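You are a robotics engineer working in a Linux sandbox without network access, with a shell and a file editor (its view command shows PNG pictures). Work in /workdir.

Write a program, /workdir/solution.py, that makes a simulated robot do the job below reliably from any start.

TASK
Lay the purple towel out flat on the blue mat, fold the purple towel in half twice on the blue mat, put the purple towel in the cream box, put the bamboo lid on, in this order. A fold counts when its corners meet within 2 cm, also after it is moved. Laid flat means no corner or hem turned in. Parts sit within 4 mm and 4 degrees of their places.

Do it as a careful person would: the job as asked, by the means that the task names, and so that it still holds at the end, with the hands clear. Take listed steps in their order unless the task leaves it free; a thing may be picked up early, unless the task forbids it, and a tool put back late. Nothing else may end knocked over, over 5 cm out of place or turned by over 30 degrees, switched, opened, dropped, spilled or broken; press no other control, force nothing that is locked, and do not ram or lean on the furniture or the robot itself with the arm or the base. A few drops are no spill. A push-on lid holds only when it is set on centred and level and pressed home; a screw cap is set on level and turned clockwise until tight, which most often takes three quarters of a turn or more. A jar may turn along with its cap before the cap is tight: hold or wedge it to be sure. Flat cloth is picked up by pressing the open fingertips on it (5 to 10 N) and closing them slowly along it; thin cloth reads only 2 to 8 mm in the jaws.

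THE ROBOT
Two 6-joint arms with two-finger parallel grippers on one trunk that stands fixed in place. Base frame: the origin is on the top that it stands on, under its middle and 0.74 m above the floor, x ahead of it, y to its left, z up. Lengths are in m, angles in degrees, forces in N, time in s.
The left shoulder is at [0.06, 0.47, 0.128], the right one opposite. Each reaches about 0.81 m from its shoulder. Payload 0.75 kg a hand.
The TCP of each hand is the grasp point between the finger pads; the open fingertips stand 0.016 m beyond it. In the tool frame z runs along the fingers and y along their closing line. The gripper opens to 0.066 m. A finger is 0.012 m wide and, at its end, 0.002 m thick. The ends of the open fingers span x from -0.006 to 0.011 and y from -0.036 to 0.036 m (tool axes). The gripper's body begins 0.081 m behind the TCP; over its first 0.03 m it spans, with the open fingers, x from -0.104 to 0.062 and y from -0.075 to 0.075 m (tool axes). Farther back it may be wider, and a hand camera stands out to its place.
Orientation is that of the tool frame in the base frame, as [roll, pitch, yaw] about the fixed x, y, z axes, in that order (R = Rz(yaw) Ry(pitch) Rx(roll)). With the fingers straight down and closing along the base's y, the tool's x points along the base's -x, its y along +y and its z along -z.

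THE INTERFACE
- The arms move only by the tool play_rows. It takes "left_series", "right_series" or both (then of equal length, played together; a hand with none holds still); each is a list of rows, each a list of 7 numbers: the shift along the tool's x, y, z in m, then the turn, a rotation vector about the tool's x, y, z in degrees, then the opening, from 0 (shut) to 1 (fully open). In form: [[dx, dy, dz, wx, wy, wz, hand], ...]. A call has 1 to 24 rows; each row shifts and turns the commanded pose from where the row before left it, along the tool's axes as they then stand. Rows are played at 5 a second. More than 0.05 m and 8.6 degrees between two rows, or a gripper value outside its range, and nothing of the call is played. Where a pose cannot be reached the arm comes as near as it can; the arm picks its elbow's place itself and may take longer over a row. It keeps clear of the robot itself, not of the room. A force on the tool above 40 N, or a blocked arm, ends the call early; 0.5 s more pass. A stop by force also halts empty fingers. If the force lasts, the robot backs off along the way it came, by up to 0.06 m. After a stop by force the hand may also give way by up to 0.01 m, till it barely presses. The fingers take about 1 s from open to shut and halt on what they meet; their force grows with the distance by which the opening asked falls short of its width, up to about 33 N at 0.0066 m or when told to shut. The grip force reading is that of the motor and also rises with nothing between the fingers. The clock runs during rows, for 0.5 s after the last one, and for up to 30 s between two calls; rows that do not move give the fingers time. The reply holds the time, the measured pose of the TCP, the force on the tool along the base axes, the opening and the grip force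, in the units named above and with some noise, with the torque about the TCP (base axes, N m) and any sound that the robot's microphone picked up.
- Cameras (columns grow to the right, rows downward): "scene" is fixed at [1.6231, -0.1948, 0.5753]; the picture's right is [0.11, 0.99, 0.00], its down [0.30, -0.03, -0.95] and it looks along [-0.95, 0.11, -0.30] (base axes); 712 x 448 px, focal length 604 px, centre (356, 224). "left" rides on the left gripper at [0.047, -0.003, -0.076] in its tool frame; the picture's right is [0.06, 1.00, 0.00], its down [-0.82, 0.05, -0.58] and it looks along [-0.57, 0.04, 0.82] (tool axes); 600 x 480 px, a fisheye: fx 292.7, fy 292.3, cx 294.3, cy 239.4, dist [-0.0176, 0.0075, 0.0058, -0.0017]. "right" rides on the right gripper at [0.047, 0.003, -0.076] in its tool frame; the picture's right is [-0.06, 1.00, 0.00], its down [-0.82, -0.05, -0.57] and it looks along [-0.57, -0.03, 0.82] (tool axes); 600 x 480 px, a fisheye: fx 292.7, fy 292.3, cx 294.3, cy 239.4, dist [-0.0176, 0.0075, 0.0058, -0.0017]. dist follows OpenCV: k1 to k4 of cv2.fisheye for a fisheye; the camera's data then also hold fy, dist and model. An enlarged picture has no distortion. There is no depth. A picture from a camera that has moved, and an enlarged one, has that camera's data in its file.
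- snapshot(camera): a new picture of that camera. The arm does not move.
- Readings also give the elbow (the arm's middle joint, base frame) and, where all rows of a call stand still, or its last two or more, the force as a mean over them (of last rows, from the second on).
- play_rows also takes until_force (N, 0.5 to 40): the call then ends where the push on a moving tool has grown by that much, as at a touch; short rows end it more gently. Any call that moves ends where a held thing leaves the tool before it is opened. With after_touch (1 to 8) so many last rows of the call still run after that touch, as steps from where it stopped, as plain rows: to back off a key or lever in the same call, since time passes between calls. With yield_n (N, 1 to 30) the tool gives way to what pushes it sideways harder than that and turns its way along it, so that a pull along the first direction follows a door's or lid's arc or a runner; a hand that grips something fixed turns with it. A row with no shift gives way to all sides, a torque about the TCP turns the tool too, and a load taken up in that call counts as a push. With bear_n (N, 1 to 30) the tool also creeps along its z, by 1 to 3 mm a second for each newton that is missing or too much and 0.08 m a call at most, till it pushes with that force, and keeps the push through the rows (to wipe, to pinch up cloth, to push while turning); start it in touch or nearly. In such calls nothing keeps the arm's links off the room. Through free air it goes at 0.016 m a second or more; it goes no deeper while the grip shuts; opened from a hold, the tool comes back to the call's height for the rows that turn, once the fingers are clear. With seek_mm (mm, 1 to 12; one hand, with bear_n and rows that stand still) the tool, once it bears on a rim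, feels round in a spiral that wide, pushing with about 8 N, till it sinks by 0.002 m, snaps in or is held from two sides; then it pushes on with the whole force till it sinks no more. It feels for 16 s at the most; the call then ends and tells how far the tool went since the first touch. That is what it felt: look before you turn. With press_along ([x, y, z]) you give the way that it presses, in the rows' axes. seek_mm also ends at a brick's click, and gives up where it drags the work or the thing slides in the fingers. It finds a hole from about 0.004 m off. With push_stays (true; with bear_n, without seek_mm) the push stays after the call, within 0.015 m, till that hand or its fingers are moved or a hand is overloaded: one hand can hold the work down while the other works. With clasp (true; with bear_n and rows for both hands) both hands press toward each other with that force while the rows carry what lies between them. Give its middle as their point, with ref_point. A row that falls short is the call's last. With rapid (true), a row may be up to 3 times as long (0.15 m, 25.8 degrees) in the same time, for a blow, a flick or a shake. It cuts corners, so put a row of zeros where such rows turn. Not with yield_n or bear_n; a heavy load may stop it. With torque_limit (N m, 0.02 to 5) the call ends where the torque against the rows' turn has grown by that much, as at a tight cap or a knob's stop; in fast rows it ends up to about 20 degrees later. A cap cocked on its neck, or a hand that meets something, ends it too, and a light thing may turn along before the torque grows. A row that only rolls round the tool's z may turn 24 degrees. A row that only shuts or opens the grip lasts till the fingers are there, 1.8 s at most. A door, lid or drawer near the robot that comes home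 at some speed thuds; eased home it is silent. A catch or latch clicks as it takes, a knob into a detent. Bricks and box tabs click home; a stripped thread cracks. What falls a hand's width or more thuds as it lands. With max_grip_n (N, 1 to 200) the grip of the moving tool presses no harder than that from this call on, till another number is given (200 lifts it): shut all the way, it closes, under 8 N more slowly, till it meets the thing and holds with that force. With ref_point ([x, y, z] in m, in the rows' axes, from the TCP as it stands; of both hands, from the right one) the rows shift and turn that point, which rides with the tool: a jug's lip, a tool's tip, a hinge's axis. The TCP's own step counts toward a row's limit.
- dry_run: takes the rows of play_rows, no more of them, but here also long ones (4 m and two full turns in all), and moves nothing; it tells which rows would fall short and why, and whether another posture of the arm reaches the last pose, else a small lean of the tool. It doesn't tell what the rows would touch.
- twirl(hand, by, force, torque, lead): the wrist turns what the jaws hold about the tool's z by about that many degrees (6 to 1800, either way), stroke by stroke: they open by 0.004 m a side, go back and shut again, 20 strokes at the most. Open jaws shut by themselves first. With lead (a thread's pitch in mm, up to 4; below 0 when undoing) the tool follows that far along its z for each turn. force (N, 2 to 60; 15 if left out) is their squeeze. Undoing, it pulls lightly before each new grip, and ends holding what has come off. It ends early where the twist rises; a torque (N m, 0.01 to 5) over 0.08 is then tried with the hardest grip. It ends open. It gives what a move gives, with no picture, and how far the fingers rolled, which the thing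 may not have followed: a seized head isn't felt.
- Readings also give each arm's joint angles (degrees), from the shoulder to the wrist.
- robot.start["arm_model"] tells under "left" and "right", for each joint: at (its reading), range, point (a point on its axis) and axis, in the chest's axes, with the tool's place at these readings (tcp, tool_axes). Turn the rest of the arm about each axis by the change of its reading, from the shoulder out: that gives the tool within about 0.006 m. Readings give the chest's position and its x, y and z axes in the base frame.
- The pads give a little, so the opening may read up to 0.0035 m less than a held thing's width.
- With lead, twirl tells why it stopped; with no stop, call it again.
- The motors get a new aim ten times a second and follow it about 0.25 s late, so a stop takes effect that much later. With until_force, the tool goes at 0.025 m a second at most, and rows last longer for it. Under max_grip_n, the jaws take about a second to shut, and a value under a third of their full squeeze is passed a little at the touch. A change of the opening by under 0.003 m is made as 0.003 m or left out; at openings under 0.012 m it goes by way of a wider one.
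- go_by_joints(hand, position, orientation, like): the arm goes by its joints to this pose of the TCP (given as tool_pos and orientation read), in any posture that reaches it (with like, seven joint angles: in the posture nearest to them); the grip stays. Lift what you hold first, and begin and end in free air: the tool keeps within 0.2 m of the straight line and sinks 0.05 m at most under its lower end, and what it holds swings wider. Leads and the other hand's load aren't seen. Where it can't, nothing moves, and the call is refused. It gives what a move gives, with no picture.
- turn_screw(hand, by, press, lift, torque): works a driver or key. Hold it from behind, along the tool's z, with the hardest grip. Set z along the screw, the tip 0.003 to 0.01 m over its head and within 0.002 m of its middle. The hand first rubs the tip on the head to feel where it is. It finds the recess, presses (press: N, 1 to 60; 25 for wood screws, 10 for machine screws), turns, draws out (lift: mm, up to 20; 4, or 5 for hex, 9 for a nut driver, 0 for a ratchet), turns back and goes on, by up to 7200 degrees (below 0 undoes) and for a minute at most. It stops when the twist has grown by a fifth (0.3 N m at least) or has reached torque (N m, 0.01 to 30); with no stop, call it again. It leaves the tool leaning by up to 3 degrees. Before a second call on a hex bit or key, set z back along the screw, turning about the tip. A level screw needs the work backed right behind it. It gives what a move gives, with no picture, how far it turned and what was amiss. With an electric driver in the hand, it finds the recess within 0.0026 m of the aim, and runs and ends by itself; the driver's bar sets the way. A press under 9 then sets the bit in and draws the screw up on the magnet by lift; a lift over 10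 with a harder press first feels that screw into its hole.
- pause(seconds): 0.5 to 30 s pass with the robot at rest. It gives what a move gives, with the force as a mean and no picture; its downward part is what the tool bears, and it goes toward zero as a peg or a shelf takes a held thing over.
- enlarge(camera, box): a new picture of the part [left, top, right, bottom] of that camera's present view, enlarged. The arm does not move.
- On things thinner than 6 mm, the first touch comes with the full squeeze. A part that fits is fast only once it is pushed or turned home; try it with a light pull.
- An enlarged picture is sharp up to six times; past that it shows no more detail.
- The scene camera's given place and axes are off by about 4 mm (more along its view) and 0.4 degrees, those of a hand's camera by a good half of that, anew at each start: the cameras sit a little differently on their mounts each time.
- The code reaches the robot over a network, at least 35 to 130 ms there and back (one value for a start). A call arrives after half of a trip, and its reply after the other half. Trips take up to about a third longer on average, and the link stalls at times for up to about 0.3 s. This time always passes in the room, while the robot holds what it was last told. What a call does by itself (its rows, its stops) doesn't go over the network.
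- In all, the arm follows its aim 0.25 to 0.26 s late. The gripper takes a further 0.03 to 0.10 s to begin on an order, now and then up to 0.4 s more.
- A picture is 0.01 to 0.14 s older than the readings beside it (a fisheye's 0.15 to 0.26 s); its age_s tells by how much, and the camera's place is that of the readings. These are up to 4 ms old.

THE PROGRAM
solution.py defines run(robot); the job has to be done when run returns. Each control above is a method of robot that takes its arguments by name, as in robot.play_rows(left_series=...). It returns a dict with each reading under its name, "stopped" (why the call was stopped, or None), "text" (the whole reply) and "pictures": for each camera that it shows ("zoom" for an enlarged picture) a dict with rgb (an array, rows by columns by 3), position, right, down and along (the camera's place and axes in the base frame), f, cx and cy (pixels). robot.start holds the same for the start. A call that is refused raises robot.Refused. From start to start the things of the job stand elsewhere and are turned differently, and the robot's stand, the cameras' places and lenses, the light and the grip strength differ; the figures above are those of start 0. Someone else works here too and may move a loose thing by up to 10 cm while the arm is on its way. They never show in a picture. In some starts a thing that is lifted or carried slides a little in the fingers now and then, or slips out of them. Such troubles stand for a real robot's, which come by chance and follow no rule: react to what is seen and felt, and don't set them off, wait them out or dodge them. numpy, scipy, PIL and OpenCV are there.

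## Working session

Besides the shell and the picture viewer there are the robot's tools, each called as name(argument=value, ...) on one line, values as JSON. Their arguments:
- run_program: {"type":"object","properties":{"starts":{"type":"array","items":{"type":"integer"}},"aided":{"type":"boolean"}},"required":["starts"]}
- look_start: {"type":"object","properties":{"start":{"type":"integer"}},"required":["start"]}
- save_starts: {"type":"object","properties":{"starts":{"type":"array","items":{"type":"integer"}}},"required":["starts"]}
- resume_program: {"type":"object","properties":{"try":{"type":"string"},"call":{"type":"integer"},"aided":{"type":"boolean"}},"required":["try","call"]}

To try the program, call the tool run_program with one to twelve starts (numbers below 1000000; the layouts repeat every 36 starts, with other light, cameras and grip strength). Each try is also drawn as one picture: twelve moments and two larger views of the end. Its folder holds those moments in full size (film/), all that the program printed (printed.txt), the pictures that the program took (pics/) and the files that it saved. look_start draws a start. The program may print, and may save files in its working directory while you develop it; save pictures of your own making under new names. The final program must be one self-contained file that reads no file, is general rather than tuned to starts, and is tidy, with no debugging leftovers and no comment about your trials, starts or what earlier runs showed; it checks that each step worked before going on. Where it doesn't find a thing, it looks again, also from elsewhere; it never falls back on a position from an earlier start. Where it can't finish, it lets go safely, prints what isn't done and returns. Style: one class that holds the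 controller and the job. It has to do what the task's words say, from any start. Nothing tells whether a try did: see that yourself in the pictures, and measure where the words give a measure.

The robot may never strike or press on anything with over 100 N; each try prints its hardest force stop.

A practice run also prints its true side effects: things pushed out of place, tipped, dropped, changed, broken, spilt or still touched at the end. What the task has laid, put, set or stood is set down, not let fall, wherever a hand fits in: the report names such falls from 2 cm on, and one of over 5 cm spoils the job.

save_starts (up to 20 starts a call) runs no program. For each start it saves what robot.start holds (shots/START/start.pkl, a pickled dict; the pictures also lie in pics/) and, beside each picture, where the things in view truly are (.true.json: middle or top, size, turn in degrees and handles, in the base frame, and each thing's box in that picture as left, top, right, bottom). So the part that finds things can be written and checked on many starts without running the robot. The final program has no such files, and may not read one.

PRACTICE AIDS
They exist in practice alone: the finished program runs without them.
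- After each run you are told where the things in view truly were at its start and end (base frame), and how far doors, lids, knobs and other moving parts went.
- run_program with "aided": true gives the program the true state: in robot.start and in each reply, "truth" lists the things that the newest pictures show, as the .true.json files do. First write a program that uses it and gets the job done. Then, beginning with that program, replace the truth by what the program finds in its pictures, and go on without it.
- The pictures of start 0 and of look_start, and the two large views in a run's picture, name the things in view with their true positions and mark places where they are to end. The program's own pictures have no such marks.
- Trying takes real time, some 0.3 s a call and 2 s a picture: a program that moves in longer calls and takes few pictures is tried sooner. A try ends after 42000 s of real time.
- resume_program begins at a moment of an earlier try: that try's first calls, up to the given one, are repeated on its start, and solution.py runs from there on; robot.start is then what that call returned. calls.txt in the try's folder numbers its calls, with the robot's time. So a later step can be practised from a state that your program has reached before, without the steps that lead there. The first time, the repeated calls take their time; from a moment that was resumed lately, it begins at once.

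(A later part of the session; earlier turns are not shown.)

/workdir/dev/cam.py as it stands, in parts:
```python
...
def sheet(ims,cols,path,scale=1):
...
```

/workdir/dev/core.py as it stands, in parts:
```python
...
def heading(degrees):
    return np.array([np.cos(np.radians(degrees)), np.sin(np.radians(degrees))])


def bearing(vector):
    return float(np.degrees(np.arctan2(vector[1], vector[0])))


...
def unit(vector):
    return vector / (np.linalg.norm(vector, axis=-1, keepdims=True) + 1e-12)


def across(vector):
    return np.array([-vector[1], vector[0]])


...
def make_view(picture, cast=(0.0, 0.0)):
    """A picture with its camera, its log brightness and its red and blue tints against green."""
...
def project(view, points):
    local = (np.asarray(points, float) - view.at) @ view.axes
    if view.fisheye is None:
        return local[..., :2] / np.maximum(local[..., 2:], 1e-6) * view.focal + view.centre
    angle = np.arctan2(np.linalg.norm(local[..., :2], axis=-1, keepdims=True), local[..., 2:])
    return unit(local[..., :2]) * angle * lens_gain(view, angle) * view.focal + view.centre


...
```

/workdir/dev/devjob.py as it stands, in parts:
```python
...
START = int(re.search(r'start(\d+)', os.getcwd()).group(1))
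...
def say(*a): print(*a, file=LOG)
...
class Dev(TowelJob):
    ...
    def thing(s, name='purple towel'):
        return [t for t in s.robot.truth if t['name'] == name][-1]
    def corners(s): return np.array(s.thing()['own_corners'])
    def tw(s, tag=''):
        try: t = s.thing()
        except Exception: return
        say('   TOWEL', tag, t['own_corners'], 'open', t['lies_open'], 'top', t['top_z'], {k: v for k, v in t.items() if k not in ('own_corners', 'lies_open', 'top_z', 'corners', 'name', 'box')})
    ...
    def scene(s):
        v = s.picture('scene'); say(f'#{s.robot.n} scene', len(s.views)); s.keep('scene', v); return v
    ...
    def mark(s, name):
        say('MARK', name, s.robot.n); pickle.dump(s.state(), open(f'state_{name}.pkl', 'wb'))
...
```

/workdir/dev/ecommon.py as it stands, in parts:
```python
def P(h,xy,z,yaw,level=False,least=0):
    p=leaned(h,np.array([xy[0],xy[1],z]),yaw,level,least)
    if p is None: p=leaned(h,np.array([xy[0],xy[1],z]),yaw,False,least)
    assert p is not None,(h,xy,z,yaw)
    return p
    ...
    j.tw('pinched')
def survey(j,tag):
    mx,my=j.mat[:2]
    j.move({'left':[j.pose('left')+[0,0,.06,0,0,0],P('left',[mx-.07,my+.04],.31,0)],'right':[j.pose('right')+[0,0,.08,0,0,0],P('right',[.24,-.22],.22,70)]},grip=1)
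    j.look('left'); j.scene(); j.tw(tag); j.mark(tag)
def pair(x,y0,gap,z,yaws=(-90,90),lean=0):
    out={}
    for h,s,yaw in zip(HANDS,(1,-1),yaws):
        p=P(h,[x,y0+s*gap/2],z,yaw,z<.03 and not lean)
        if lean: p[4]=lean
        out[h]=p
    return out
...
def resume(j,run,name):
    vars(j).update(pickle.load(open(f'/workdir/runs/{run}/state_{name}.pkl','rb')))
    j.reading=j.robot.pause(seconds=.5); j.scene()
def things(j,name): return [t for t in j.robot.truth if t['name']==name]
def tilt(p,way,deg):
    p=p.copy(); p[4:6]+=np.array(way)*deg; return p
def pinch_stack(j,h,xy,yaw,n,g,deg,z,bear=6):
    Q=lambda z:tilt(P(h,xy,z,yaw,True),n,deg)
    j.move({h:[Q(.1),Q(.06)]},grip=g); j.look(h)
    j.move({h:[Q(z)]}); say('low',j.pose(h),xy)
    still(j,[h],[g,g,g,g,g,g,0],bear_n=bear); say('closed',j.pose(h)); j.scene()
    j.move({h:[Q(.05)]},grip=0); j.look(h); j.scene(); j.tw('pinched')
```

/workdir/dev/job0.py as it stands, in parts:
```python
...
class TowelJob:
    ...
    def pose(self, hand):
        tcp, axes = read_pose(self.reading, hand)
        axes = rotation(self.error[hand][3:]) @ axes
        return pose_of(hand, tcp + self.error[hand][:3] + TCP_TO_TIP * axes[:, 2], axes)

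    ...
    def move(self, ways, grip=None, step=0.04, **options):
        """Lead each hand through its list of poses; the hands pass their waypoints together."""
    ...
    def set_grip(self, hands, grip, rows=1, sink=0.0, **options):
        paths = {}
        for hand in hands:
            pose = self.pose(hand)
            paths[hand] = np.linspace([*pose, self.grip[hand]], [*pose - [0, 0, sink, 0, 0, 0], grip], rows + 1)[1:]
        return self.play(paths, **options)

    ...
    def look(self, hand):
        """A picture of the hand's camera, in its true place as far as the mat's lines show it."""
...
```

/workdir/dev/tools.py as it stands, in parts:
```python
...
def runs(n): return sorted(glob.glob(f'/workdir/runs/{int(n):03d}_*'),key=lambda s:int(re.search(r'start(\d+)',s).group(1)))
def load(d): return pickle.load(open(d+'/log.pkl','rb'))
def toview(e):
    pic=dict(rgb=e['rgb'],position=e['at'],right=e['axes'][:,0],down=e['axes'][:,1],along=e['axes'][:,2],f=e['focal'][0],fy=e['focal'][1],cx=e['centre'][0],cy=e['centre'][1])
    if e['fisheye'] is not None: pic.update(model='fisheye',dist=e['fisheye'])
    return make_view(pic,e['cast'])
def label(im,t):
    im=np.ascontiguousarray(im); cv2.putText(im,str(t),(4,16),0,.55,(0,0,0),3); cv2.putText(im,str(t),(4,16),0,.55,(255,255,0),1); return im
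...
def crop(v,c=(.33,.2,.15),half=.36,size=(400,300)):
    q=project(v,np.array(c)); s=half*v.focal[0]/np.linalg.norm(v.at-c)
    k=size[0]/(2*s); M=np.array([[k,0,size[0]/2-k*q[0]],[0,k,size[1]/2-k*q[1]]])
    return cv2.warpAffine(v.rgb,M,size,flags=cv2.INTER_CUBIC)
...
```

```bash
cd /workdir; ls runs | tail -3; cat runs/009*/log.txt | grep -v -E "scene|look" | cut -c1-200
```

```text
008_start4
008_start5
009_start5
#3 t103.0 w6 n10 |l [0.2168, 0.322, 0.0807] [-176.8, -0.1, -174.5] F[1.4, 0.2, 2.6] o0.0458 g0.0 
#5 t104.2 w3 n2 |l [0.2159, 0.3242, 0.0243] [-176.8, -0.6, -178.2] F[-0.6, -1.0, 2.7] o0.0458 g0.1 
low [ 0.212   0.3155  0.0119 -0.1887  0.1246 -5.9897] [0.2125 0.3153]
#6 t106.7 w23 n7 |l [0.2174, 0.3198, 0.0194] [-175.8, -0.1, -178.2] F[-0.3, -3.8, 8.5] o0.0062 g33.2 
closed [ 0.2136  0.3108  0.007  -0.1961  0.6212 -6.9913]
#8 t107.8 w10 n2 |l [0.2091, 0.3315, 0.0551] [-178.2, -1.9, -178.7] F[-0.6, -0.6, -4.5] o0.0056 g32.6 
   TOWEL pinched [[0.15, -0.037, 0.017], [0.146, 0.336, 0.072], [0.155, 0.351, 0.045], [0.147, -0.037, 0.003]] open 0.48 top 0.072 {'centre': [0.215, 0.161, 0.012]}
#11 t110.9 w24 n12 |l [0.2237, -0.0176, 0.0807] [177.5, -0.6, -177.9] F[-3.7, 12.3, -1.9] o0.0056 g33.0 
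   TOWEL over [[0.15, -0.037, 0.015], [0.157, -0.036, 0.098], [0.173, 0.008, 0.077], [0.147, -0.037, 0.003]] open 0.23 top 0.098 {'centre': [0.218, 0.043, 0.021]}
#14 t112.1 w9 n2 |l [0.2172, -0.0472, 0.0421] [177.3, 1.2, -177.5] F[-2.4, 12.8, -0.3] o0.0056 g32.9 
   TOWEL down [[0.147, -0.04, 0.009], [0.152, -0.073, 0.057], [0.163, -0.025, 0.037], [0.145, -0.04, 0.003]] open 0.26 top 0.058 {'centre': [0.217, 0.03, 0.014]}
#16 t113.1 w9 n1 |l [0.2185, -0.0484, 0.0422] [177.4, 1.5, -177.5] F[-3.5, 14.5, -0.5] o0.0266 g0.0 
   TOWEL released [[0.147, -0.04, 0.009], [0.152, -0.083, 0.048], [0.158, -0.067, 0.051], [0.145, -0.04, 0.003]] open 0.27 top 0.051 {'centre': [0.217, 0.029, 0.014]}
#18 t114.1 w11 n2 |l [0.2186, -0.0809, 0.0763] [177.5, 1.6, -177.6] F[-4.1, 15.7, -2.3] o0.0264 g0.1 
#19 t115.1 w4 n11 |l [0.2183, -0.0803, 0.095] [176.8, 1.4, -177.2] F[-0.6, 4.8, 0.7] o0.0656 g0.1 |r [0.2475, -0.2197, 0.2935] [-179.5, -0.4, -103.8] F[-4.2, -4.4, -4.1] o0.0658 g0.1  left hand out of
   TOWEL fold2 [[0.147, -0.04, 0.008], [0.147, -0.096, 0.003], [0.154, -0.084, 0.009], [0.145, -0.04, 0.003]] open 0.29 top 0.027 {'centre': [0.217, 0.028, 0.011]}
MARK fold2 21
{'name': 'cream box', 'top': [0.285, -0.24, 0.005], 'size': [0.184, 0.234], 'yaw': 84.0} {'name': 'bamboo lid', 'centre': [0.327, -0.482, 0.017], 'size': [0.198, 0.248, 0.034], 'yaw': 97.0, 'tilt': 0,
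#22 t116.7 w4 n13 |r [0.2375, -0.1716, 0.2405] [178.2, 3.4, -126.7] F[-0.3, -1.4, 2.6] o0.0528 g0.1  right hand out of reach, approached as far as the arm can: row 4 (row 4: the arm would meet the oth
#24 t117.5 w3 n7 |r [0.2371, -0.1701, 0.2383] [178.3, 3.2, -127.2] F[1.0, -0.8, 2.6] o0.0528 g0.0  right hand out of reach, approached as far as the arm can: row 1 (row 1: the arm would meet the other
low [ 0.2268 -0.163   0.2263 47.9067 -1.0488  7.1541] [ 0.2083 -0.0532]
#25 t118.3 w2 n7 |r [0.2371, -0.1701, 0.2382] [178.3, 3.2, -127.2] F[0.6, -0.8, 3.4] o0.0528 g0.1  right hand out of reach, approached as far as the arm can: row 1 (row 1: the arm would meet the robot
closed [ 0.2268 -0.163   0.2262 47.9067 -1.0488  7.1541]
#27 t119.6 w4 n7 |r [0.2369, -0.1701, 0.2379] [178.2, 3.2, -127.2] F[0.6, 0.2, 2.2] o0.0 g25.7  right hand out of reach, approached as far as the arm can: row 1 (row 1: the arm would meet the other ar
   TOWEL pinched [[0.147, -0.04, 0.008], [0.147, -0.096, 0.003], [0.154, -0.084, 0.009], [0.145, -0.04, 0.003]] open 0.29 top 0.027 {'centre': [0.217, 0.028, 0.011]}
#30 t120.7 w2 n11 |r [0.2361, -0.1666, 0.2338] [178.4, 2.8, -128.8] F[-0.8, -2.5, 0.2] o0.0 g25.9  right hand out of reach, approached as far as the arm can: row 1 (row 1: the arm would meet the other
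   TOWEL lifted [[0.147, -0.04, 0.008], [0.147, -0.096, 0.003], [0.154, -0.084, 0.009], [0.145, -0.04, 0.003]] open 0.29 top 0.027 {'centre': [0.217, 0.028, 0.011]}
#33 t121.7 w3 n21 |r [0.2356, -0.1662, 0.2335] [178.4, 2.7, -128.8] F[-1.1, -2.8, -0.4] o0.0 g26.2  right hand out of reach, approached as far as the arm can: row 1 (row 1: the arm would meet the othe
   TOWEL above [[0.147, -0.04, 0.008], [0.147, -0.096, 0.003], [0.154, -0.084, 0.009], [0.145, -0.04, 0.003]] open 0.29 top 0.027 {'centre': [0.217, 0.028, 0.011]}
#35 t122.5 w3 n24 |r [0.2356, -0.1662, 0.2334] [178.4, 2.7, -128.8] F[-0.5, -2.7, -1.5] o0.0 g25.1  right hand out of reach, approached as far as the arm can: row 1 (row 1: the arm would meet the othe
   TOWEL in [[0.147, -0.04, 0.008], [0.147, -0.096, 0.003], [0.154, -0.084, 0.009], [0.145, -0.04, 0.003]] open 0.29 top 0.027 {'centre': [0.217, 0.028, 0.011]}
#37 t123.8 w3 n1 |r [0.2352, -0.1659, 0.2334] [178.3, 2.7, -128.8] F[0.7, -1.9, 0.2] o0.026 g0.1 
#38 t124.5 w3 n19 |r [0.2352, -0.1658, 0.2334] [178.3, 2.7, -128.8] F[-0.1, -2.8, -0.1] o0.026 g0.1  right hand out of reach, approached as far as the arm can: row 1 (row 1: the arm would meet the oth
#39 t125.8 w4 n4 |r [0.2698, -0.2676, 0.2695] [-175.8, -2.6, -115.2] F[3.9, 5.2, 2.5] o0.066 g0.1 
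   TOWEL boxed [[0.147, -0.04, 0.008], [0.147, -0.096, 0.003], [0.154, -0.084, 0.009], [0.145, -0.04, 0.003]] open 0.29 top 0.027 {'centre': [0.217, 0.028, 0.011]}
MARK boxed 41
#42 t128.3 w6 n8 |r [0.2671, -0.2561, 0.2585] [-175.6, 1.5, -174.8] F[-0.1, -0.8, 1.1] o0.066 g0.1 
#44 t130.2 w5 n6 |r [0.3049, -0.4866, 0.2309] [-175.5, 0.4, -176.0] F[-0.6, -0.2, 3.3] o0.066 g0.2 
#46 t131.8 w4 n4 |r [0.3414, -0.4874, 0.0908] [-176.4, -0.5, -177.0] F[0.4, -0.3, 2.6] o0.066 g0.1 
MARK overlid 47
```

```bash
cd /workdir; grep "^#19" runs/009*/log.txt | cut -c180-500; cat > /tmp/v.py <<'E'
exec(open('/workdir/dev/tools.py').read())
ims=[]
V,C=load(runs(9)[0])
S=[e for e in V if e['name']=='scene']
for e in S[1:6]+[S[6]]:
    ims.append(label(crop(toview(e),c=(.22,.28 if e['call']<11 else .0,.04),half=.15,size=(400,300)),' #'+str(e['call'])))
H=[e for e in V if e['name']!='scene']
for e in H[:3]+H[-3:]:
    ims.append(label(cv2.resize(e['rgb'],(400,320),interpolation=cv2.INTER_AREA),e['name']+' #'+str(e['call'])))
sheet(ims,3,'/workdir/view/a.png')
E
python3 /tmp/v.py
```

```text
0.1  left hand out of reach, approached as far as the arm can: row 2 (row 2: the arm is stretched; short by 0.018 m and 0.0 degrees)
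```

View /workdir/view/a.png

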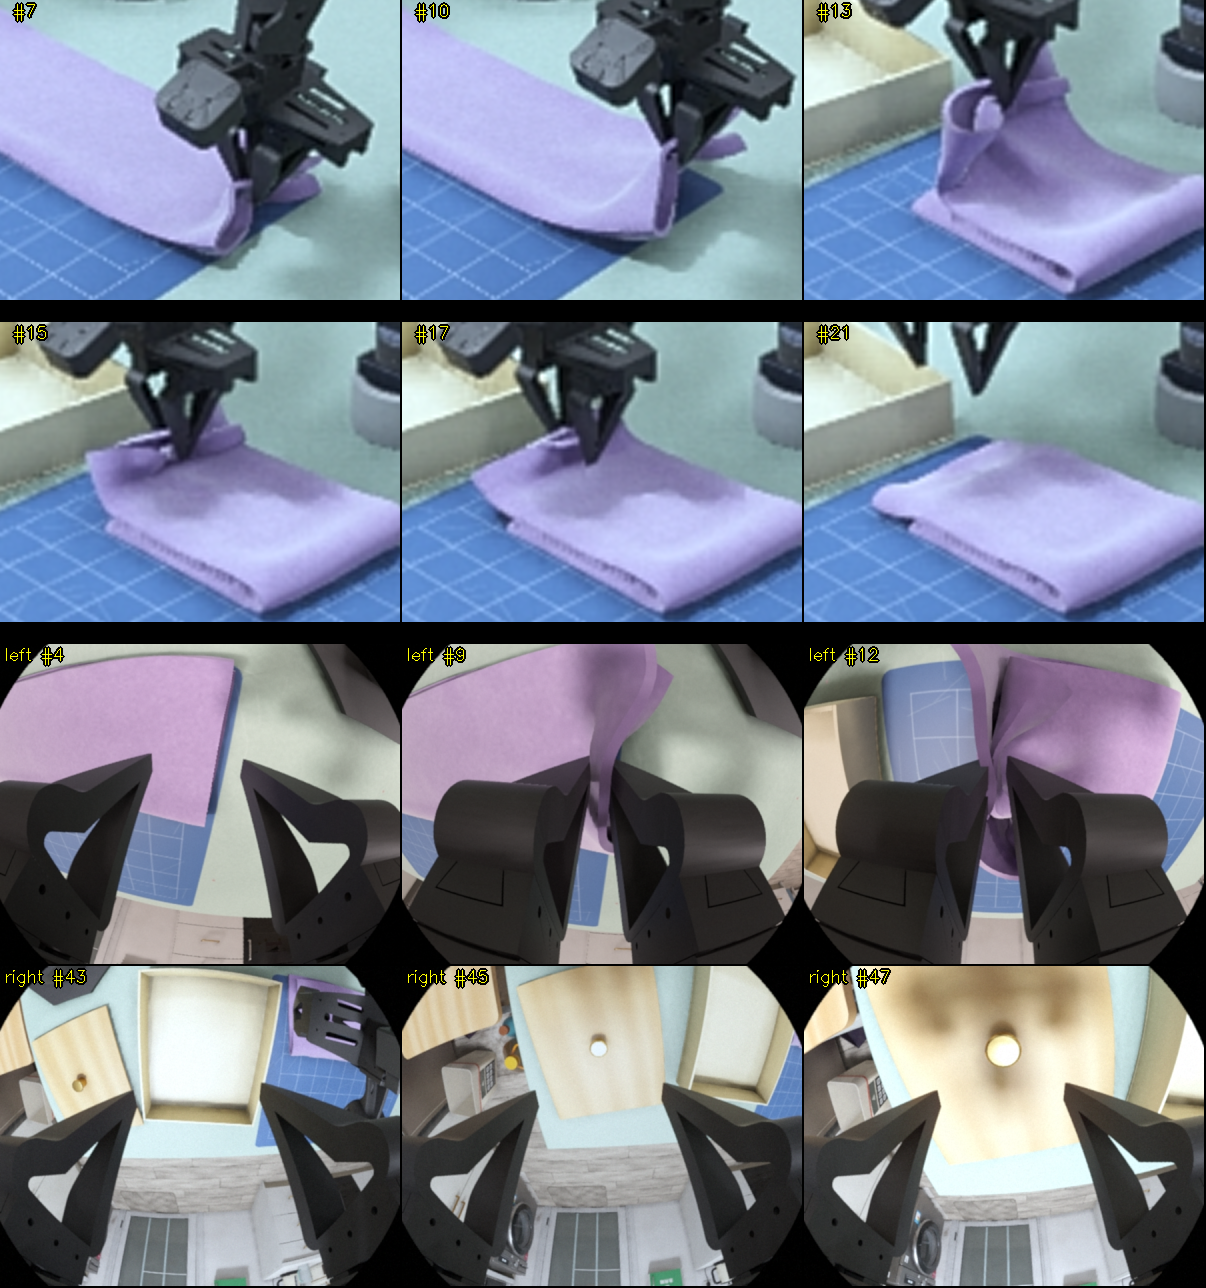

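```bash
cd /workdir; python3 - <<'E'
s=open('dev/ecommon.py').read()
a=s.index('def survey'); b=s.index('def pair')
s=s[:a]+'''PARK={'left':([.3,.42],.25,0),'right':([.28,-.36],.24,20)}
def up(j,h,dz=.07):
    p=j.pose(h); return P(h,p[:2],p[2]+dz,p[3])
def survey(j,tag):
    mx,my=j.mat[:2]
    j.move({'left':[up(j,'left'),P('left',[mx-.1,my+.04],.31,0)],'right':[up(j,'right'),P('right',*PARK['right'])]},grip=1)
    j.look('left'); j.scene(); j.tw(tag); j.mark(tag)
def reach(j,goals,**k):
    for i in range(3):
        j.move({h:[p] for h,p in goals.items()},**k)
        if max(np.linalg.norm(j.pose(h)[:3]-p[:3]) for h,p in goals.items())<.0025: break
'''+s[b:]
s=s.replace("j.move({h:[Q(.05)]},grip=0); j.look(h); j.scene(); j.tw('pinched')","j.tw('closed')")
open('dev/ecommon.py','w').write(s)
E
cat > dev/e5.py <<'E'
def experiment(j):
    resume(j,f'008_start{START}','fold1'); mx,my=j.mat[:2]
    j.move({'right':[P('right',*PARK['right'])]})
    c=j.corners()[:,:2]; left=c[c[:,1]>my].mean(0); right=c[c[:,1]<my].mean(0)
    e=unit(right-left); far=across(e); off=.06
    spot=left+off*far+.012*e; goal=right+off*far-.05*e
    pinch_stack(j,'left',spot,bearing(far),e,.7,6,.012)
    j.move({'left':[P('left',spot+(goal-spot)*u,z,bearing(far)) for u,z in ((.12,.06),(.3,.11),(.55,.12))]},grip=0); j.look('left'); j.scene(); j.tw('mid')
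    right=j.corners()[[0,3],:2].mean(0); goal=right+off*far-.033*e
    j.move({'left':[P('left',goal-.06*e,.08,bearing(far)),P('left',goal-.02*e,.045,bearing(far))]})
    reach(j,{'left':P('left',goal,.028,bearing(far))}); say('goal',goal,j.pose('left')); j.scene(); j.tw('down')
    j.set_grip(['left'],.4); j.scene(); j.tw('released')
    j.move({'left':[P('left',goal+.015*e,.075,bearing(far))]}); survey(j,'fold2')
    j.move({'left':[P('left',*PARK['left'])],'right':[P('right',[.22,-.08],.2,0)]}); j.look('right')
    box=things(j,'cream box')[0]; lid=things(j,'bamboo lid')[0]
    c=j.corners()[:,:2].mean(0); spot=c+off*far-.012*e
    pinch_stack(j,'right',spot,bearing(far),-e,.8,12,.018)
    bc=np.array(box['top'][:2]); yaw=box['yaw']-90; u=heading(yaw)
    B=lambda a,z:P('right',bc+a*u+across(u)*(off-.075),z,yaw-90)
    j.move({'right':[P('right',spot+[0,.02],.07,0)]},grip=0); j.scene(); j.look('right'); j.tw('lifting')
    j.move({'right':[P('right',spot+[0,.07],.16,0),P('right',spot+[0,.05],.26,-20)]}); j.scene(); j.look('right'); j.tw('lifted')
    j.move({'right':[B(.09,.26),B(.09,.19)]}); j.scene(); j.tw('above')
    j.move({'right':[B(.02,.15),B(-.04,.09),B(-.07,.035)]}); j.scene(); j.tw('in')
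    j.set_grip(['right'],.4); j.move({'right':[B(-.075,.09)]}); j.move({'right':[P('right',bc+[-.02,-.03],.26,60)]},grip=1); j.look('right'); j.scene(); j.tw('boxed'); j.mark('boxed')
    j.move({'right':[P('right',bc+[-.06,0],.27,0)]}); j.look('right')
    lc=np.array(lid['centre'][:2]); ly=lid['yaw']-90
    j.move({'right':[P('right',lc+[-.06,0],.25,0)]}); j.look('right')
    j.move({'right':[P('right',lc+[0,0],.06,ly)]}); j.look('right'); j.mark('overlid')
    reach(j,{'right':P('right',lc,.021,ly)}); j.look('right'); j.set_grip(['right'],0); j.look('right'); say(things(j,'bamboo lid'))
    j.move({'right':[P('right',lc,.1,ly)]}); j.look('right'); j.scene(); say(things(j,'bamboo lid'),j.pose('right'))
    reach(j,{'right':P('right',bc,.1,yaw)}); j.look('right'); j.scene(); say(things(j,'bamboo lid'),j.pose('right')); j.mark('overbox')
    j.move({'right':[P('right',bc,.055,yaw)]},until_force=8); j.look('right'); j.scene(); say(things(j,'bamboo lid'),j.pose('right'))
    j.set_grip(['right'],1); j.move({'right':[P('right',bc,.14,yaw),P('right',bc+[-.06,0],.28,0)]}); j.look('right'); j.scene(); say(j.robot.truth)
E
cat dev/core.py dev/job0.py dev/devjob.py dev/ecommon.py dev/e5.py > solution.py
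```

```text
(no output)
```

resume_program(try="008_start5", call=74, aided=true)

```text
start 5: the program ran to its end; ended at 168 s after 66 calls; force stops 0; side effects: none; picture: runs/010_start5/film.png
truly, at the start (base frame, m): purple towel middle [0.365, 0.474, 0.026], its own corners [[0.365, 0.393, 0.003], [0.466, 0.501, 0.009], [0.253, 0.519, 0.003], [0.394, 0.383, 0.04]], 23% lying open; blue mat top [0.335, 0.105, 0.0], turned 90.0 degrees; cream box top [0.285, -0.24, 0.005], turned 84.0 degrees; cream box middle [0.285, -0.24, 0.028], turned 84.0 degrees; bamboo lid middle [0.327, -0.482, 0.017], turned 97.0 degrees
truly, at the end (base frame, m): purple towel middle [0.271, -0.255, 0.018], its own corners [[0.172, -0.196, 0.015], [0.173, -0.186, 0.019], [0.187, -0.189, 0.024], [0.174, -0.184, 0.008]], 25% lying open; blue mat top [0.335, 0.105, 0.0], turned 90.0 degrees; cream box top [0.285, -0.241, 0.005], turned 84.0 degrees; cream box middle [0.285, -0.241, 0.028], turned 84.0 degrees; bamboo lid middle [0.281, -0.237, 0.072], turned 86.0 degrees
```

```bash
cd /workdir; cat runs/010*/log.txt | grep -v -E "scene|look" | sed -E "s/\{'centre.*//; s/'size': \[[^]]*\], //g" | cut -c1-220
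```

```text
#3 t105.2 w8 n7 |r [0.289, -0.3624, 0.2583] [-178.8, 0.5, -154.1] F[4.2, 2.9, 1.3] o0.0658 g0.0 
#4 t107.7 w6 n10 |l [0.2169, 0.3224, 0.0803] [-176.7, 0.0, -175.1] F[-1.6, -2.0, 4.1] o0.0458 g0.1 
#6 t110.4 w6 n2 |l [0.2139, 0.3257, 0.0253] [-176.8, -0.8, -177.7] F[0.2, -1.3, 3.0] o0.0458 g0.0 
low [ 0.2103  0.317   0.013   0.3821  0.0402 -5.9985] [0.2125 0.3153]
#7 t113.0 w19 n7 |l [0.2163, 0.3213, 0.0194] [-175.8, -0.2, -178.0] F[0.4, -4.1, 6.0] o0.0058 g33.2 
closed [ 0.2129  0.3123  0.0072  0.0742  0.6247 -6.9935]
   TOWEL closed [[0.149, -0.053, 0.017], [0.16, 0.338, 0.031], [0.167, 0.343, 0.003], [0.146, -0.052, 0.003]] open 0.49 top 0.032 
#9 t115.0 w17 n7 |l [0.214, 0.146, 0.1258] [175.7, -1.7, -178.2] F[-1.7, 6.9, -1.4] o0.0056 g33.2 
   TOWEL mid [[0.149, -0.052, 0.017], [0.147, 0.137, 0.141], [0.167, 0.172, 0.12], [0.146, -0.052, 0.003]] open 0.32 top 0.141 
#12 t117.0 w11 n5 |l [0.2174, 0.0038, 0.0643] [177.2, 0.9, -177.6] F[-3.0, 10.7, -0.5] o0.0056 g33.0 
#13 t117.7 w7 n1 |l [0.216, -0.015, 0.0442] [177.1, 1.1, -177.6] F[-2.8, 11.4, 0.6] o0.0056 g33.3 
goal [ 0.2076 -0.0192] [ 0.2079 -0.0174  0.0281 -0.1304 -0.0331 -0.172 ]
   TOWEL down [[0.148, -0.053, 0.013], [0.15, -0.04, 0.056], [0.162, 0.007, 0.033], [0.146, -0.053, 0.003]] open 0.25 top 0.062 
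#15 t118.8 w9 n1 |l [0.2167, -0.0157, 0.044] [177.1, 1.4, -177.5] F[-2.1, 11.0, 0.2] o0.0266 g0.1 
   TOWEL released [[0.148, -0.053, 0.012], [0.151, -0.048, 0.051], [0.158, -0.032, 0.052], [0.146, -0.053, 0.003]] open 0.25 top 0.054 
#17 t120.0 w8 n2 |l [0.215, -0.0334, 0.0916] [177.2, 1.5, -177.6] F[-3.7, 13.4, -1.1] o0.0266 g0.0 
#18 t122.3 w4 n9 |l [0.2426, 0.1296, 0.3174] [175.8, 0.4, -177.6] F[0.6, -2.7, -1.4] o0.0656 g0.0 |r [0.2839, -0.3669, 0.255] [-178.5, 0.1, -154.3] F[4.6, 2.9, 2.5] o0.0658 g0.0 
   TOWEL fold2 [[0.147, -0.053, 0.009], [0.148, -0.066, 0.014], [0.154, -0.052, 0.023], [0.146, -0.052, 0.003]] open 0.26 top 0.03 
MARK fold2 20
#21 t124.8 w3 n8 |l [0.3113, 0.4347, 0.272] [177.2, 1.1, -176.0] F[5.7, -1.7, 2.9] o0.0656 g0.0 |r [0.2248, -0.0923, 0.2166] [-178.9, 1.2, -174.3] F[-2.9, -7.5, -3.7] o0.0658 g0.0 
#23 t126.6 w2 n5 |r [0.22, -0.0446, 0.0797] [170.6, 2.3, -175.8] F[0.6, 0.2, 3.6] o0.0528 g0.1 
#25 t127.8 w2 n2 |r [0.2134, -0.0516, 0.0284] [171.2, 2.6, -173.7] F[0.7, 0.1, 2.7] o0.0528 g0.2 
low [ 0.2073 -0.0438  0.0193 -0.2315  0.091  12.0614] [ 0.2088 -0.0439]
#26 t130.8 w19 n7 |r [0.2135, -0.0438, 0.0213] [170.0, 3.2, -173.6] F[-2.2, -1.8, 7.2] o0.014 g30.8 
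closed [ 0.2076 -0.0357  0.0123 -0.0951  0.6746 13.2647]
   TOWEL closed [[0.157, -0.061, 0.025], [0.165, -0.071, 0.031], [0.167, -0.051, 0.039], [0.157, -0.064, 0.003]] open 0.24 top 0.042 
#28 t132.3 w10 n2 |r [0.2129, -0.036, 0.068] [-174.9, 1.6, -173.2] F[-2.4, -9.4, -1.2] o0.0086 g32.5 
   TOWEL lifting [[0.153, -0.056, 0.066], [0.161, -0.064, 0.073], [0.159, -0.04, 0.086], [0.157, -0.063, 0.051]] open 0.22 top 0.086 
#31 t134.8 w14 n8 |r [0.2177, 0.0125, 0.2591] [175.6, 2.6, 167.1] F[-0.2, 2.3, -4.9] o0.0084 g33.0 
   TOWEL lifted [[0.154, 0.008, 0.26], [0.158, -0.001, 0.268], [0.163, 0.022, 0.279], [0.16, -0.005, 0.246]] open 0.09 top 0.28 
#34 t138.3 w30 n13 |r [0.3803, -0.2771, 0.2127] [177.4, 1.7, 87.4] F[7.5, 4.1, 1.7] o0.0078 g32.0 
   TOWEL above [[0.369, -0.22, 0.224], [0.363, -0.227, 0.237], [0.38, -0.227, 0.234], [0.335, -0.25, 0.182]] open 0.09 top 0.237 
#36 t140.7 w27 n8 |r [0.2245, -0.2512, 0.05] [176.4, 1.9, 87.5] F[1.2, 0.3, 2.6] o0.0078 g31.9 
   TOWEL in [[0.207, -0.194, 0.06], [0.204, -0.202, 0.075], [0.223, -0.202, 0.072], [0.18, -0.218, 0.014]] open 0.23 top 0.075 
#38 t141.8 w12 n1 |r [0.2231, -0.2512, 0.0486] [176.8, 1.9, 87.2] F[0.3, 1.7, 1.5] o0.0268 g0.1 
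#39 t142.8 w9 n2 |r [0.2196, -0.2534, 0.0962] [177.9, 4.0, 87.0] F[0.2, 0.8, -4.1] o0.0268 g0.0 
#40 t147.4 w11 n20 |r [0.2712, -0.2703, 0.2826] [-176.5, -0.8, -116.0] F[-4.2, -2.7, -4.6] o0.0658 g0.1 
   TOWEL boxed [[0.172, -0.196, 0.015], [0.173, -0.186, 0.019], [0.187, -0.189, 0.024], [0.174, -0.184, 0.008]] open 0.25 top 0.04 
MARK boxed 42
#43 t149.8 w4 n8 |r [0.2356, -0.2489, 0.2872] [-175.6, 0.8, -174.5] F[-1.4, -3.6, -4.4] o0.0658 g0.1 
#45 t152.1 w5 n7 |r [0.2747, -0.4865, 0.2627] [-176.2, 1.3, -176.4] F[1.5, -0.2, 3.3] o0.0658 g0.0 
#47 t154.3 w5 n5 |r [0.3347, -0.4873, 0.0816] [-176.5, 0.7, -170.0] F[1.7, 0.9, 2.7] o0.0658 g0.1 
MARK overlid 48
#49 t155.4 w3 n2 |r [0.336, -0.4883, 0.0356] [-176.2, 0.7, -169.6] F[0.3, -0.6, 2.8] o0.0658 g0.2 
#51 t157.0 w5 n1 |r [0.336, -0.487, 0.0339] [-175.9, 0.7, -169.3] F[1.0, -0.3, 2.6] o0.0228 g32.8 
[{'name': 'bamboo lid', 'centre': [0.328, -0.487, 0.017], 'yaw': 97.0, 'tilt': 0, 'foot_top_z': [0.0, 0.034]}]
#53 t158.4 w6 n3 |r [0.3318, -0.487, 0.1044] [-176.5, -0.8, -169.1] F[0.1, 1.9, -5.9] o0.0228 g33.3 
[{'name': 'bamboo lid', 'centre': [0.323, -0.485, 0.088], 'yaw': 98.0, 'tilt': 1, 'foot_top_z': [0.068, 0.109]}] [ 0.3223 -0.4809  0.0892  7.5343 -1.4137  0.1668]
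#56 t160.7 w8 n7 |r [0.2978, -0.2516, 0.1206] [-176.5, 2.4, 177.4] F[-4.2, -5.8, -3.1] o0.0228 g33.0 
#57 t161.5 w3 n1 |r [0.295, -0.247, 0.1167] [-176.1, 1.6, 177.3] F[-4.4, -5.5, -2.5] o0.0228 g33.4 
[{'name': 'bamboo lid', 'centre': [0.28, -0.24, 0.101], 'yaw': 85.0, 'tilt': 2, 'foot_top_z': [0.077, 0.124]}] [ 0.2889 -0.2428  0.1023 -9.1748  0.7334 -0.3398]
MARK overbox 59
#60 t164.2 w10 n2 |r [0.2956, -0.2428, 0.0861] [-176.9, 1.3, 179.0] F[-1.3, -1.9, -0.8] o0.0224 g32.7 stopped in row 2 (right hand): the force on the tool changed by as much as was asked; the 
[{'name': 'bamboo lid', 'centre': [0.281, -0.236, 0.072], 'yaw': 86.0, 'tilt': 2, 'foot_top_z': [0.049, 0.095]}] [ 0.2891 -0.2369  0.0711 -7.7117  0.7981  0.3678]
#63 t165.9 w4 n1 |r [0.2944, -0.2442, 0.0865] [-176.4, 0.9, 178.9] F[-1.0, -1.8, 0.5] o0.066 g0.1 
#64 t167.7 w5 n6 |r [0.2323, -0.2412, 0.2895] [-176.1, -0.4, -173.0] F[0.6, -1.7, -3.6] o0.066 g0.1 
[{'name': 'purple towel', 'centre': [0.271, -0.255, 0.018], 'corners': [[0.173, -0.317, 0.008], [0.367, -0.333, 0.015], [0.369, -0.185, 0.025], [0.174, -0.184, 0.008]], 'top_z': 0.04, 'own_corners': [[0.172, -0.196, 0.01
```

```bash
cd /workdir; tail -1 runs/010*/log.txt | cut -c500-1200; grep look runs/010*/log.txt | tail -12 | cut -c1-170; cat > /tmp/v.py <<'E'
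exec(open('/workdir/dev/tools.py').read())
ims=[]
V,C=load(runs(10)[0])
S={e['call']:e for e in V if e['name']=='scene'}
print(list(S))
for k,c in ((29,(.22,-.0,.05)),(32,(.22,.0,.16)),(35,(.33,-.25,.12)),(37,(.28,-.25,.05))):
    ims.append(label(crop(toview(S[k]),c=c,half=.17,size=(400,320)),' #'+str(k)))
H={e['call']:e for e in V if e['name']!='scene'}
print(list(H))
for k in (19,22,41,44,46,54,58,65):
    e=H[k]
    ims.append(label(cv2.resize(e['rgb'],(400,320),interpolation=cv2.INTER_AREA),e['name']+' #'+str(e['call'])))
sheet(ims,4,'/workdir/view/a.png')
E
python3 /tmp/v.py
```

```text
': 'cream box', 'centre': [0.285, -0.241, 0.028], 'size': [0.198, 0.248, 0.055], 'yaw': 84.0, 'tilt': 0, 'foot_top_z': [0.0, 0.055]}, {'name': 'bamboo lid', 'centre': [0.281, -0.237, 0.072], 'size': [0.198, 0.248, 0.034], 'yaw': 86.0, 'tilt': 3, 'foot_top_z': [0.048, 0.096]}]
#30 look right 13 True [  0.84 316.   796.  ] [-9.   4.8  1. ] [ 2.9  2.1 -6.1] pose [ 0.204 -0.032  0.053  0.643 -0.266 -2.044]
#33 look right 15 True [   0.9  420.  1024. ] [-9.3  4.3  0.9] [ 2.9  2.5 -3.7] pose [  0.209   0.019   0.244 -16.702   1.393   6.434]
#41 look right 18 True [  0.96 457.   968.  ] [-8.5  6.3  0.3] [ 4.1  0.9 -5.2] pose [ 0.263 -0.264  0.267 58.727  1.885  1.658]
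#44 look right 20 True [  0.91 450.   990.  ] [-9.1  6.   0.8] [ 3.7  1.2 -3.4] pose [ 0.226 -0.243  0.272  2.044 -0.12  -0.627]
#46 look right 21 False [  0.42  70.   712.  ] [-9.1  6.   0.8] [ 3.7  1.2 -3.4] pose [ 0.266 -0.48   0.247  0.115  0.232 -0.055]
#48 look right 22 False 0 [-9.1  6.   0.8] [ 3.7  1.2 -3.4] pose [ 0.326 -0.481  0.066  6.54   0.018  0.344]
#50 look right 23 False 0 [-9.1  6.   0.8] [ 3.7  1.2 -3.4] pose [ 0.327 -0.482  0.02   6.939  0.077  0.054]
#52 look right 24 False 0 [-9.1  6.   0.8] [ 3.7  1.2 -3.4] pose [ 0.327 -0.481  0.019  7.238  0.135 -0.237]
#54 look right 25 False 0 [-9.1  6.   0.8] [ 3.7  1.2 -3.4] pose [ 0.322 -0.481  0.089  7.534 -1.414  0.167]
#58 look right 27 True [  0.96 364.   772.  ] [-6.4  4.3  1.6] [ 3.7  0.4 -6.4] pose [ 0.289 -0.243  0.102 -9.175  0.733 -0.34 ]
#61 look right 29 True [  0.96 351.   812.  ] [-6.7  5.8  1. ] [ 3.6  0.3 -6.6] pose [ 0.289 -0.237  0.071 -7.712  0.798  0.368]
#65 look right 31 True [  0.93 423.   954.  ] [-8.5  6.7 -0.6] [ 3.7  1.3 -4.2] pose [ 0.223 -0.235  0.273  2.873 -1.356 -0.194]
[2, 8, 11, 14, 16, 20, 27, 29, 32, 35, 37, 42, 55, 59, 62, 66]
[5, 10, 19, 22, 24, 30, 33, 41, 44, 46, 48, 50, 52, 54, 58, 61, 65]
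```

View /workdir/view/a.png

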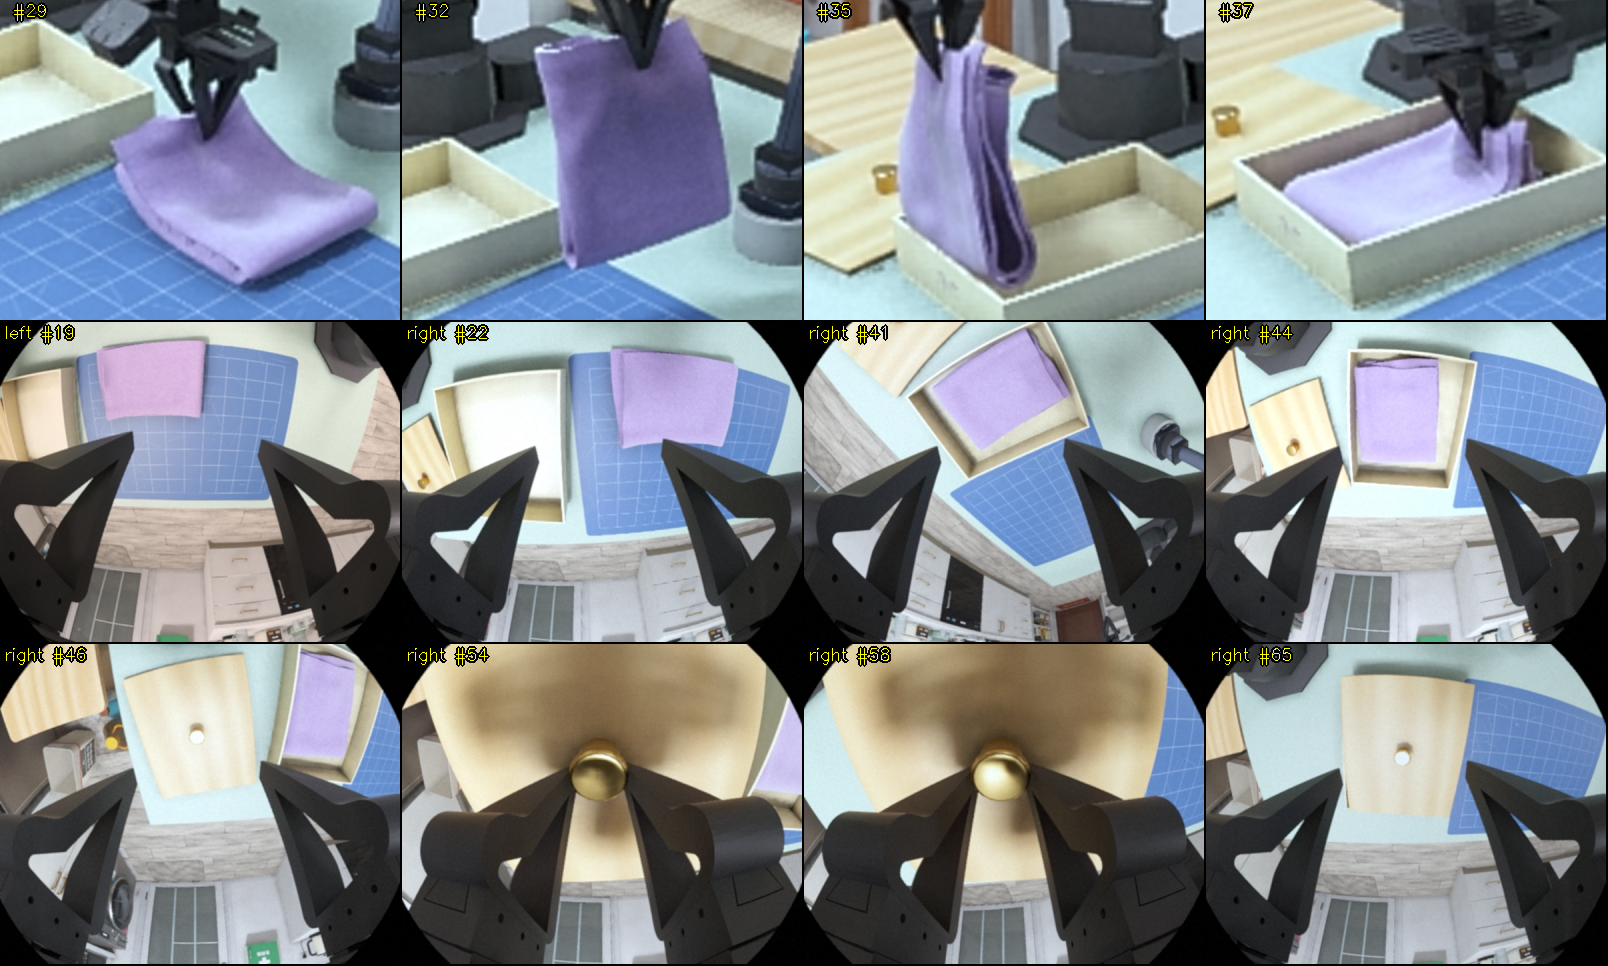

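```bash
cd /workdir; cat > /tmp/v.py <<'E'
exec(open('/workdir/dev/tools.py').read())
ims=[]
V,C=load(runs(10)[0])
S={e['call']:e for e in V if e['name']=='scene'}
for k,c in ((42,(.33,-.48,.02)),(55,(.33,-.48,.06)),(59,(.28,-.24,.07)),(66,(.28,-.24,.05))):
    ims.append(label(crop(toview(S[k]),c=c,half=.18,size=(700,330)),' #'+str(k)))
sheet(ims,2,'/workdir/view/a.png')
for n,k,r in C:
    if 'truth' in r and r['truth']:
        for t in r['truth']:
            if 'lid' in t['name']: last=t
print(last)
E
python3 /tmp/v.py; python3 - <<'E'
import json,glob
for t in json.load(open(glob.glob('/workdir/shots/5/pics/*scene*.true.json')[0])): print(t) if isinstance(t,dict) else print(t)
E
```

```text
{'name': 'bamboo lid', 'centre': [0.281, -0.237, 0.072], 'size': [0.198, 0.248, 0.034], 'yaw': 86.0, 'tilt': 3, 'foot_top_z': [0.048, 0.096]}
time_s
things
```

View /workdir/view/a.png

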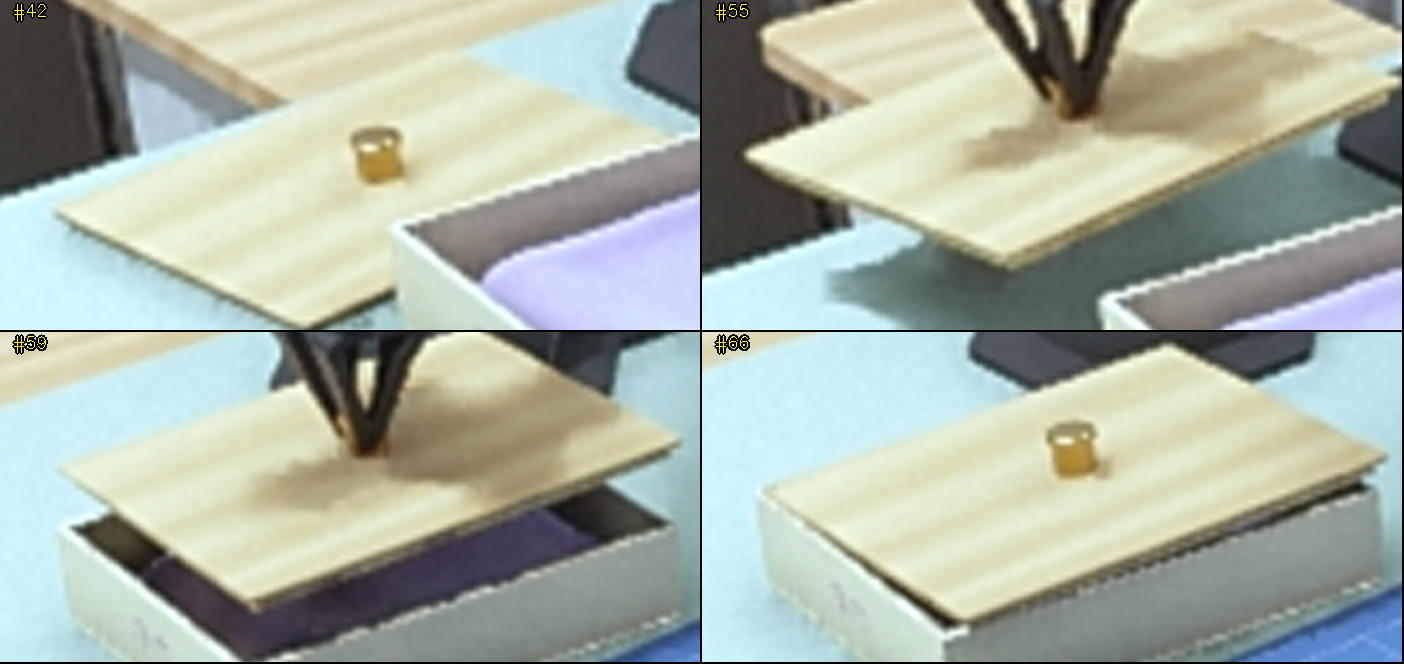

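```bash
cd /workdir; cat > dev/e6.py <<'E'
def experiment(j):
    j.mat=np.array([*j.thing('blue mat')['top'][:2],0]); mx,my=j.mat[:2]
    def rep(tag):
        b=things(j,'cream box'); l=things(j,'bamboo lid')
        b=[t for t in b if 'centre' in t]
        say('  LID',tag,*[(t['centre'],t['yaw'],t['tilt']) for t in l+b],j.pose('right'))
    j.scene(); j.look('left'); j.look('right')
    box=things(j,'cream box') or [t for t in j.robot.start['truth'] if t['name']=='cream box']; box=box[0]
    lid=[t for t in j.robot.start['truth'] if t['name']=='bamboo lid'][0]; tw=[t for t in j.robot.start['truth'] if t['name']=='purple towel'][0]['centre']
    j.move({'left':[P('left',[mx-.08,my+.1],.32,0)],'right':[P('right',[.24,-.33],.33,0)]}); j.look('left'); j.look('right')
    j.move({'left':[P('left',[tw[0]-.06,tw[1]],.3,0)],'right':[P('right',[.37,-.33],.33,0)]}); j.look('left'); j.look('right')
    bc=np.array(box['top'][:2]); yaw=box['yaw']-90; u=heading(yaw); v=across(u)
    lc=np.array(lid['centre'][:2]); ly=lid['yaw']-90
    j.move({'left':[P('left',[tw[0]+.06,tw[1]],.3,0)],'right':[P('right',bc-.02*u,.32,yaw)]}); j.look('left'); j.look('right')
    reach(j,{'right':P('right',bc,.1,yaw)}); j.look('right'); E=j.error['right'].copy()
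    j.move({'right':[P('right',lc-.02*heading(ly),.28,ly)]}); j.look('right')
    j.move({'right':[P('right',lc,.07,ly)]}); j.look('right')
    reach(j,{'right':P('right',lc,.017,ly)}); j.look('right'); j.set_grip(['right'],0); j.look('right'); rep('gripped')
    j.move({'right':[P('right',lc,.1,ly)]}); j.look('right'); rep('lifted')
    s=j.robot.start['pictures']['scene']; q=project(make_view(s),np.array([*lc,.09])); 
    try: z=j.robot.enlarge(camera='scene',box=[int(q[0]-90),int(q[1]-45),int(q[0]+90),int(q[1]+45)]); cv2.imwrite('zoom.png',z['pictures']['zoom']['rgb'][...,::-1])
    except Exception as e: say(e)
    j.error['right']=E.copy()
    reach(j,{'right':P('right',bc,.1,yaw)}); j.look('right'); j.scene(); rep('over'); j.error['right']=E.copy()
    l=things(j,'bamboo lid')[0]; p=j.pose('right'); off=p[:3]-l['centre']; dy=p[3]-(l['yaw']-90)
    T=lambda d,z,t:tilt(P('right',bc+off[:2]+d*(u+v),z+off[2],yaw+dy),-(u+v),-t)
    t=4 if START%2 else 0
    if t:
        reach(j,{'right':T(.005,.072+.37*.5*np.tan(np.radians(t))*1.1-.004,t)}); j.scene(); rep('corner in')
        j.move({'right':[T(-.005,.072+.37*.5*np.tan(np.radians(t))*1.1-.004,t)]}); j.scene(); rep('slid')
        j.move({'right':[T(-.005,.066,0)]})
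    else:
        reach(j,{'right':T(0,.078,0)}); j.scene(); rep('above'); j.move({'right':[T(0,.065,0)]})
    j.scene(); rep('down')
    for d in (u,-u,v,-v):
        p=j.pose('right'); p[:2]=bc+off[:2]+.009*d; j.move({'right':[p]}); j.scene(); rep('wiggle')
    j.set_grip(['right'],1); j.move({'right':[P('right',bc,.14,yaw),P('right',bc-.02*u,.32,yaw)]}); j.look('right'); j.scene(); rep('end')
E
cat dev/core.py dev/job0.py dev/devjob.py dev/ecommon.py dev/e6.py > solution.py
```

```text
(no output)
```

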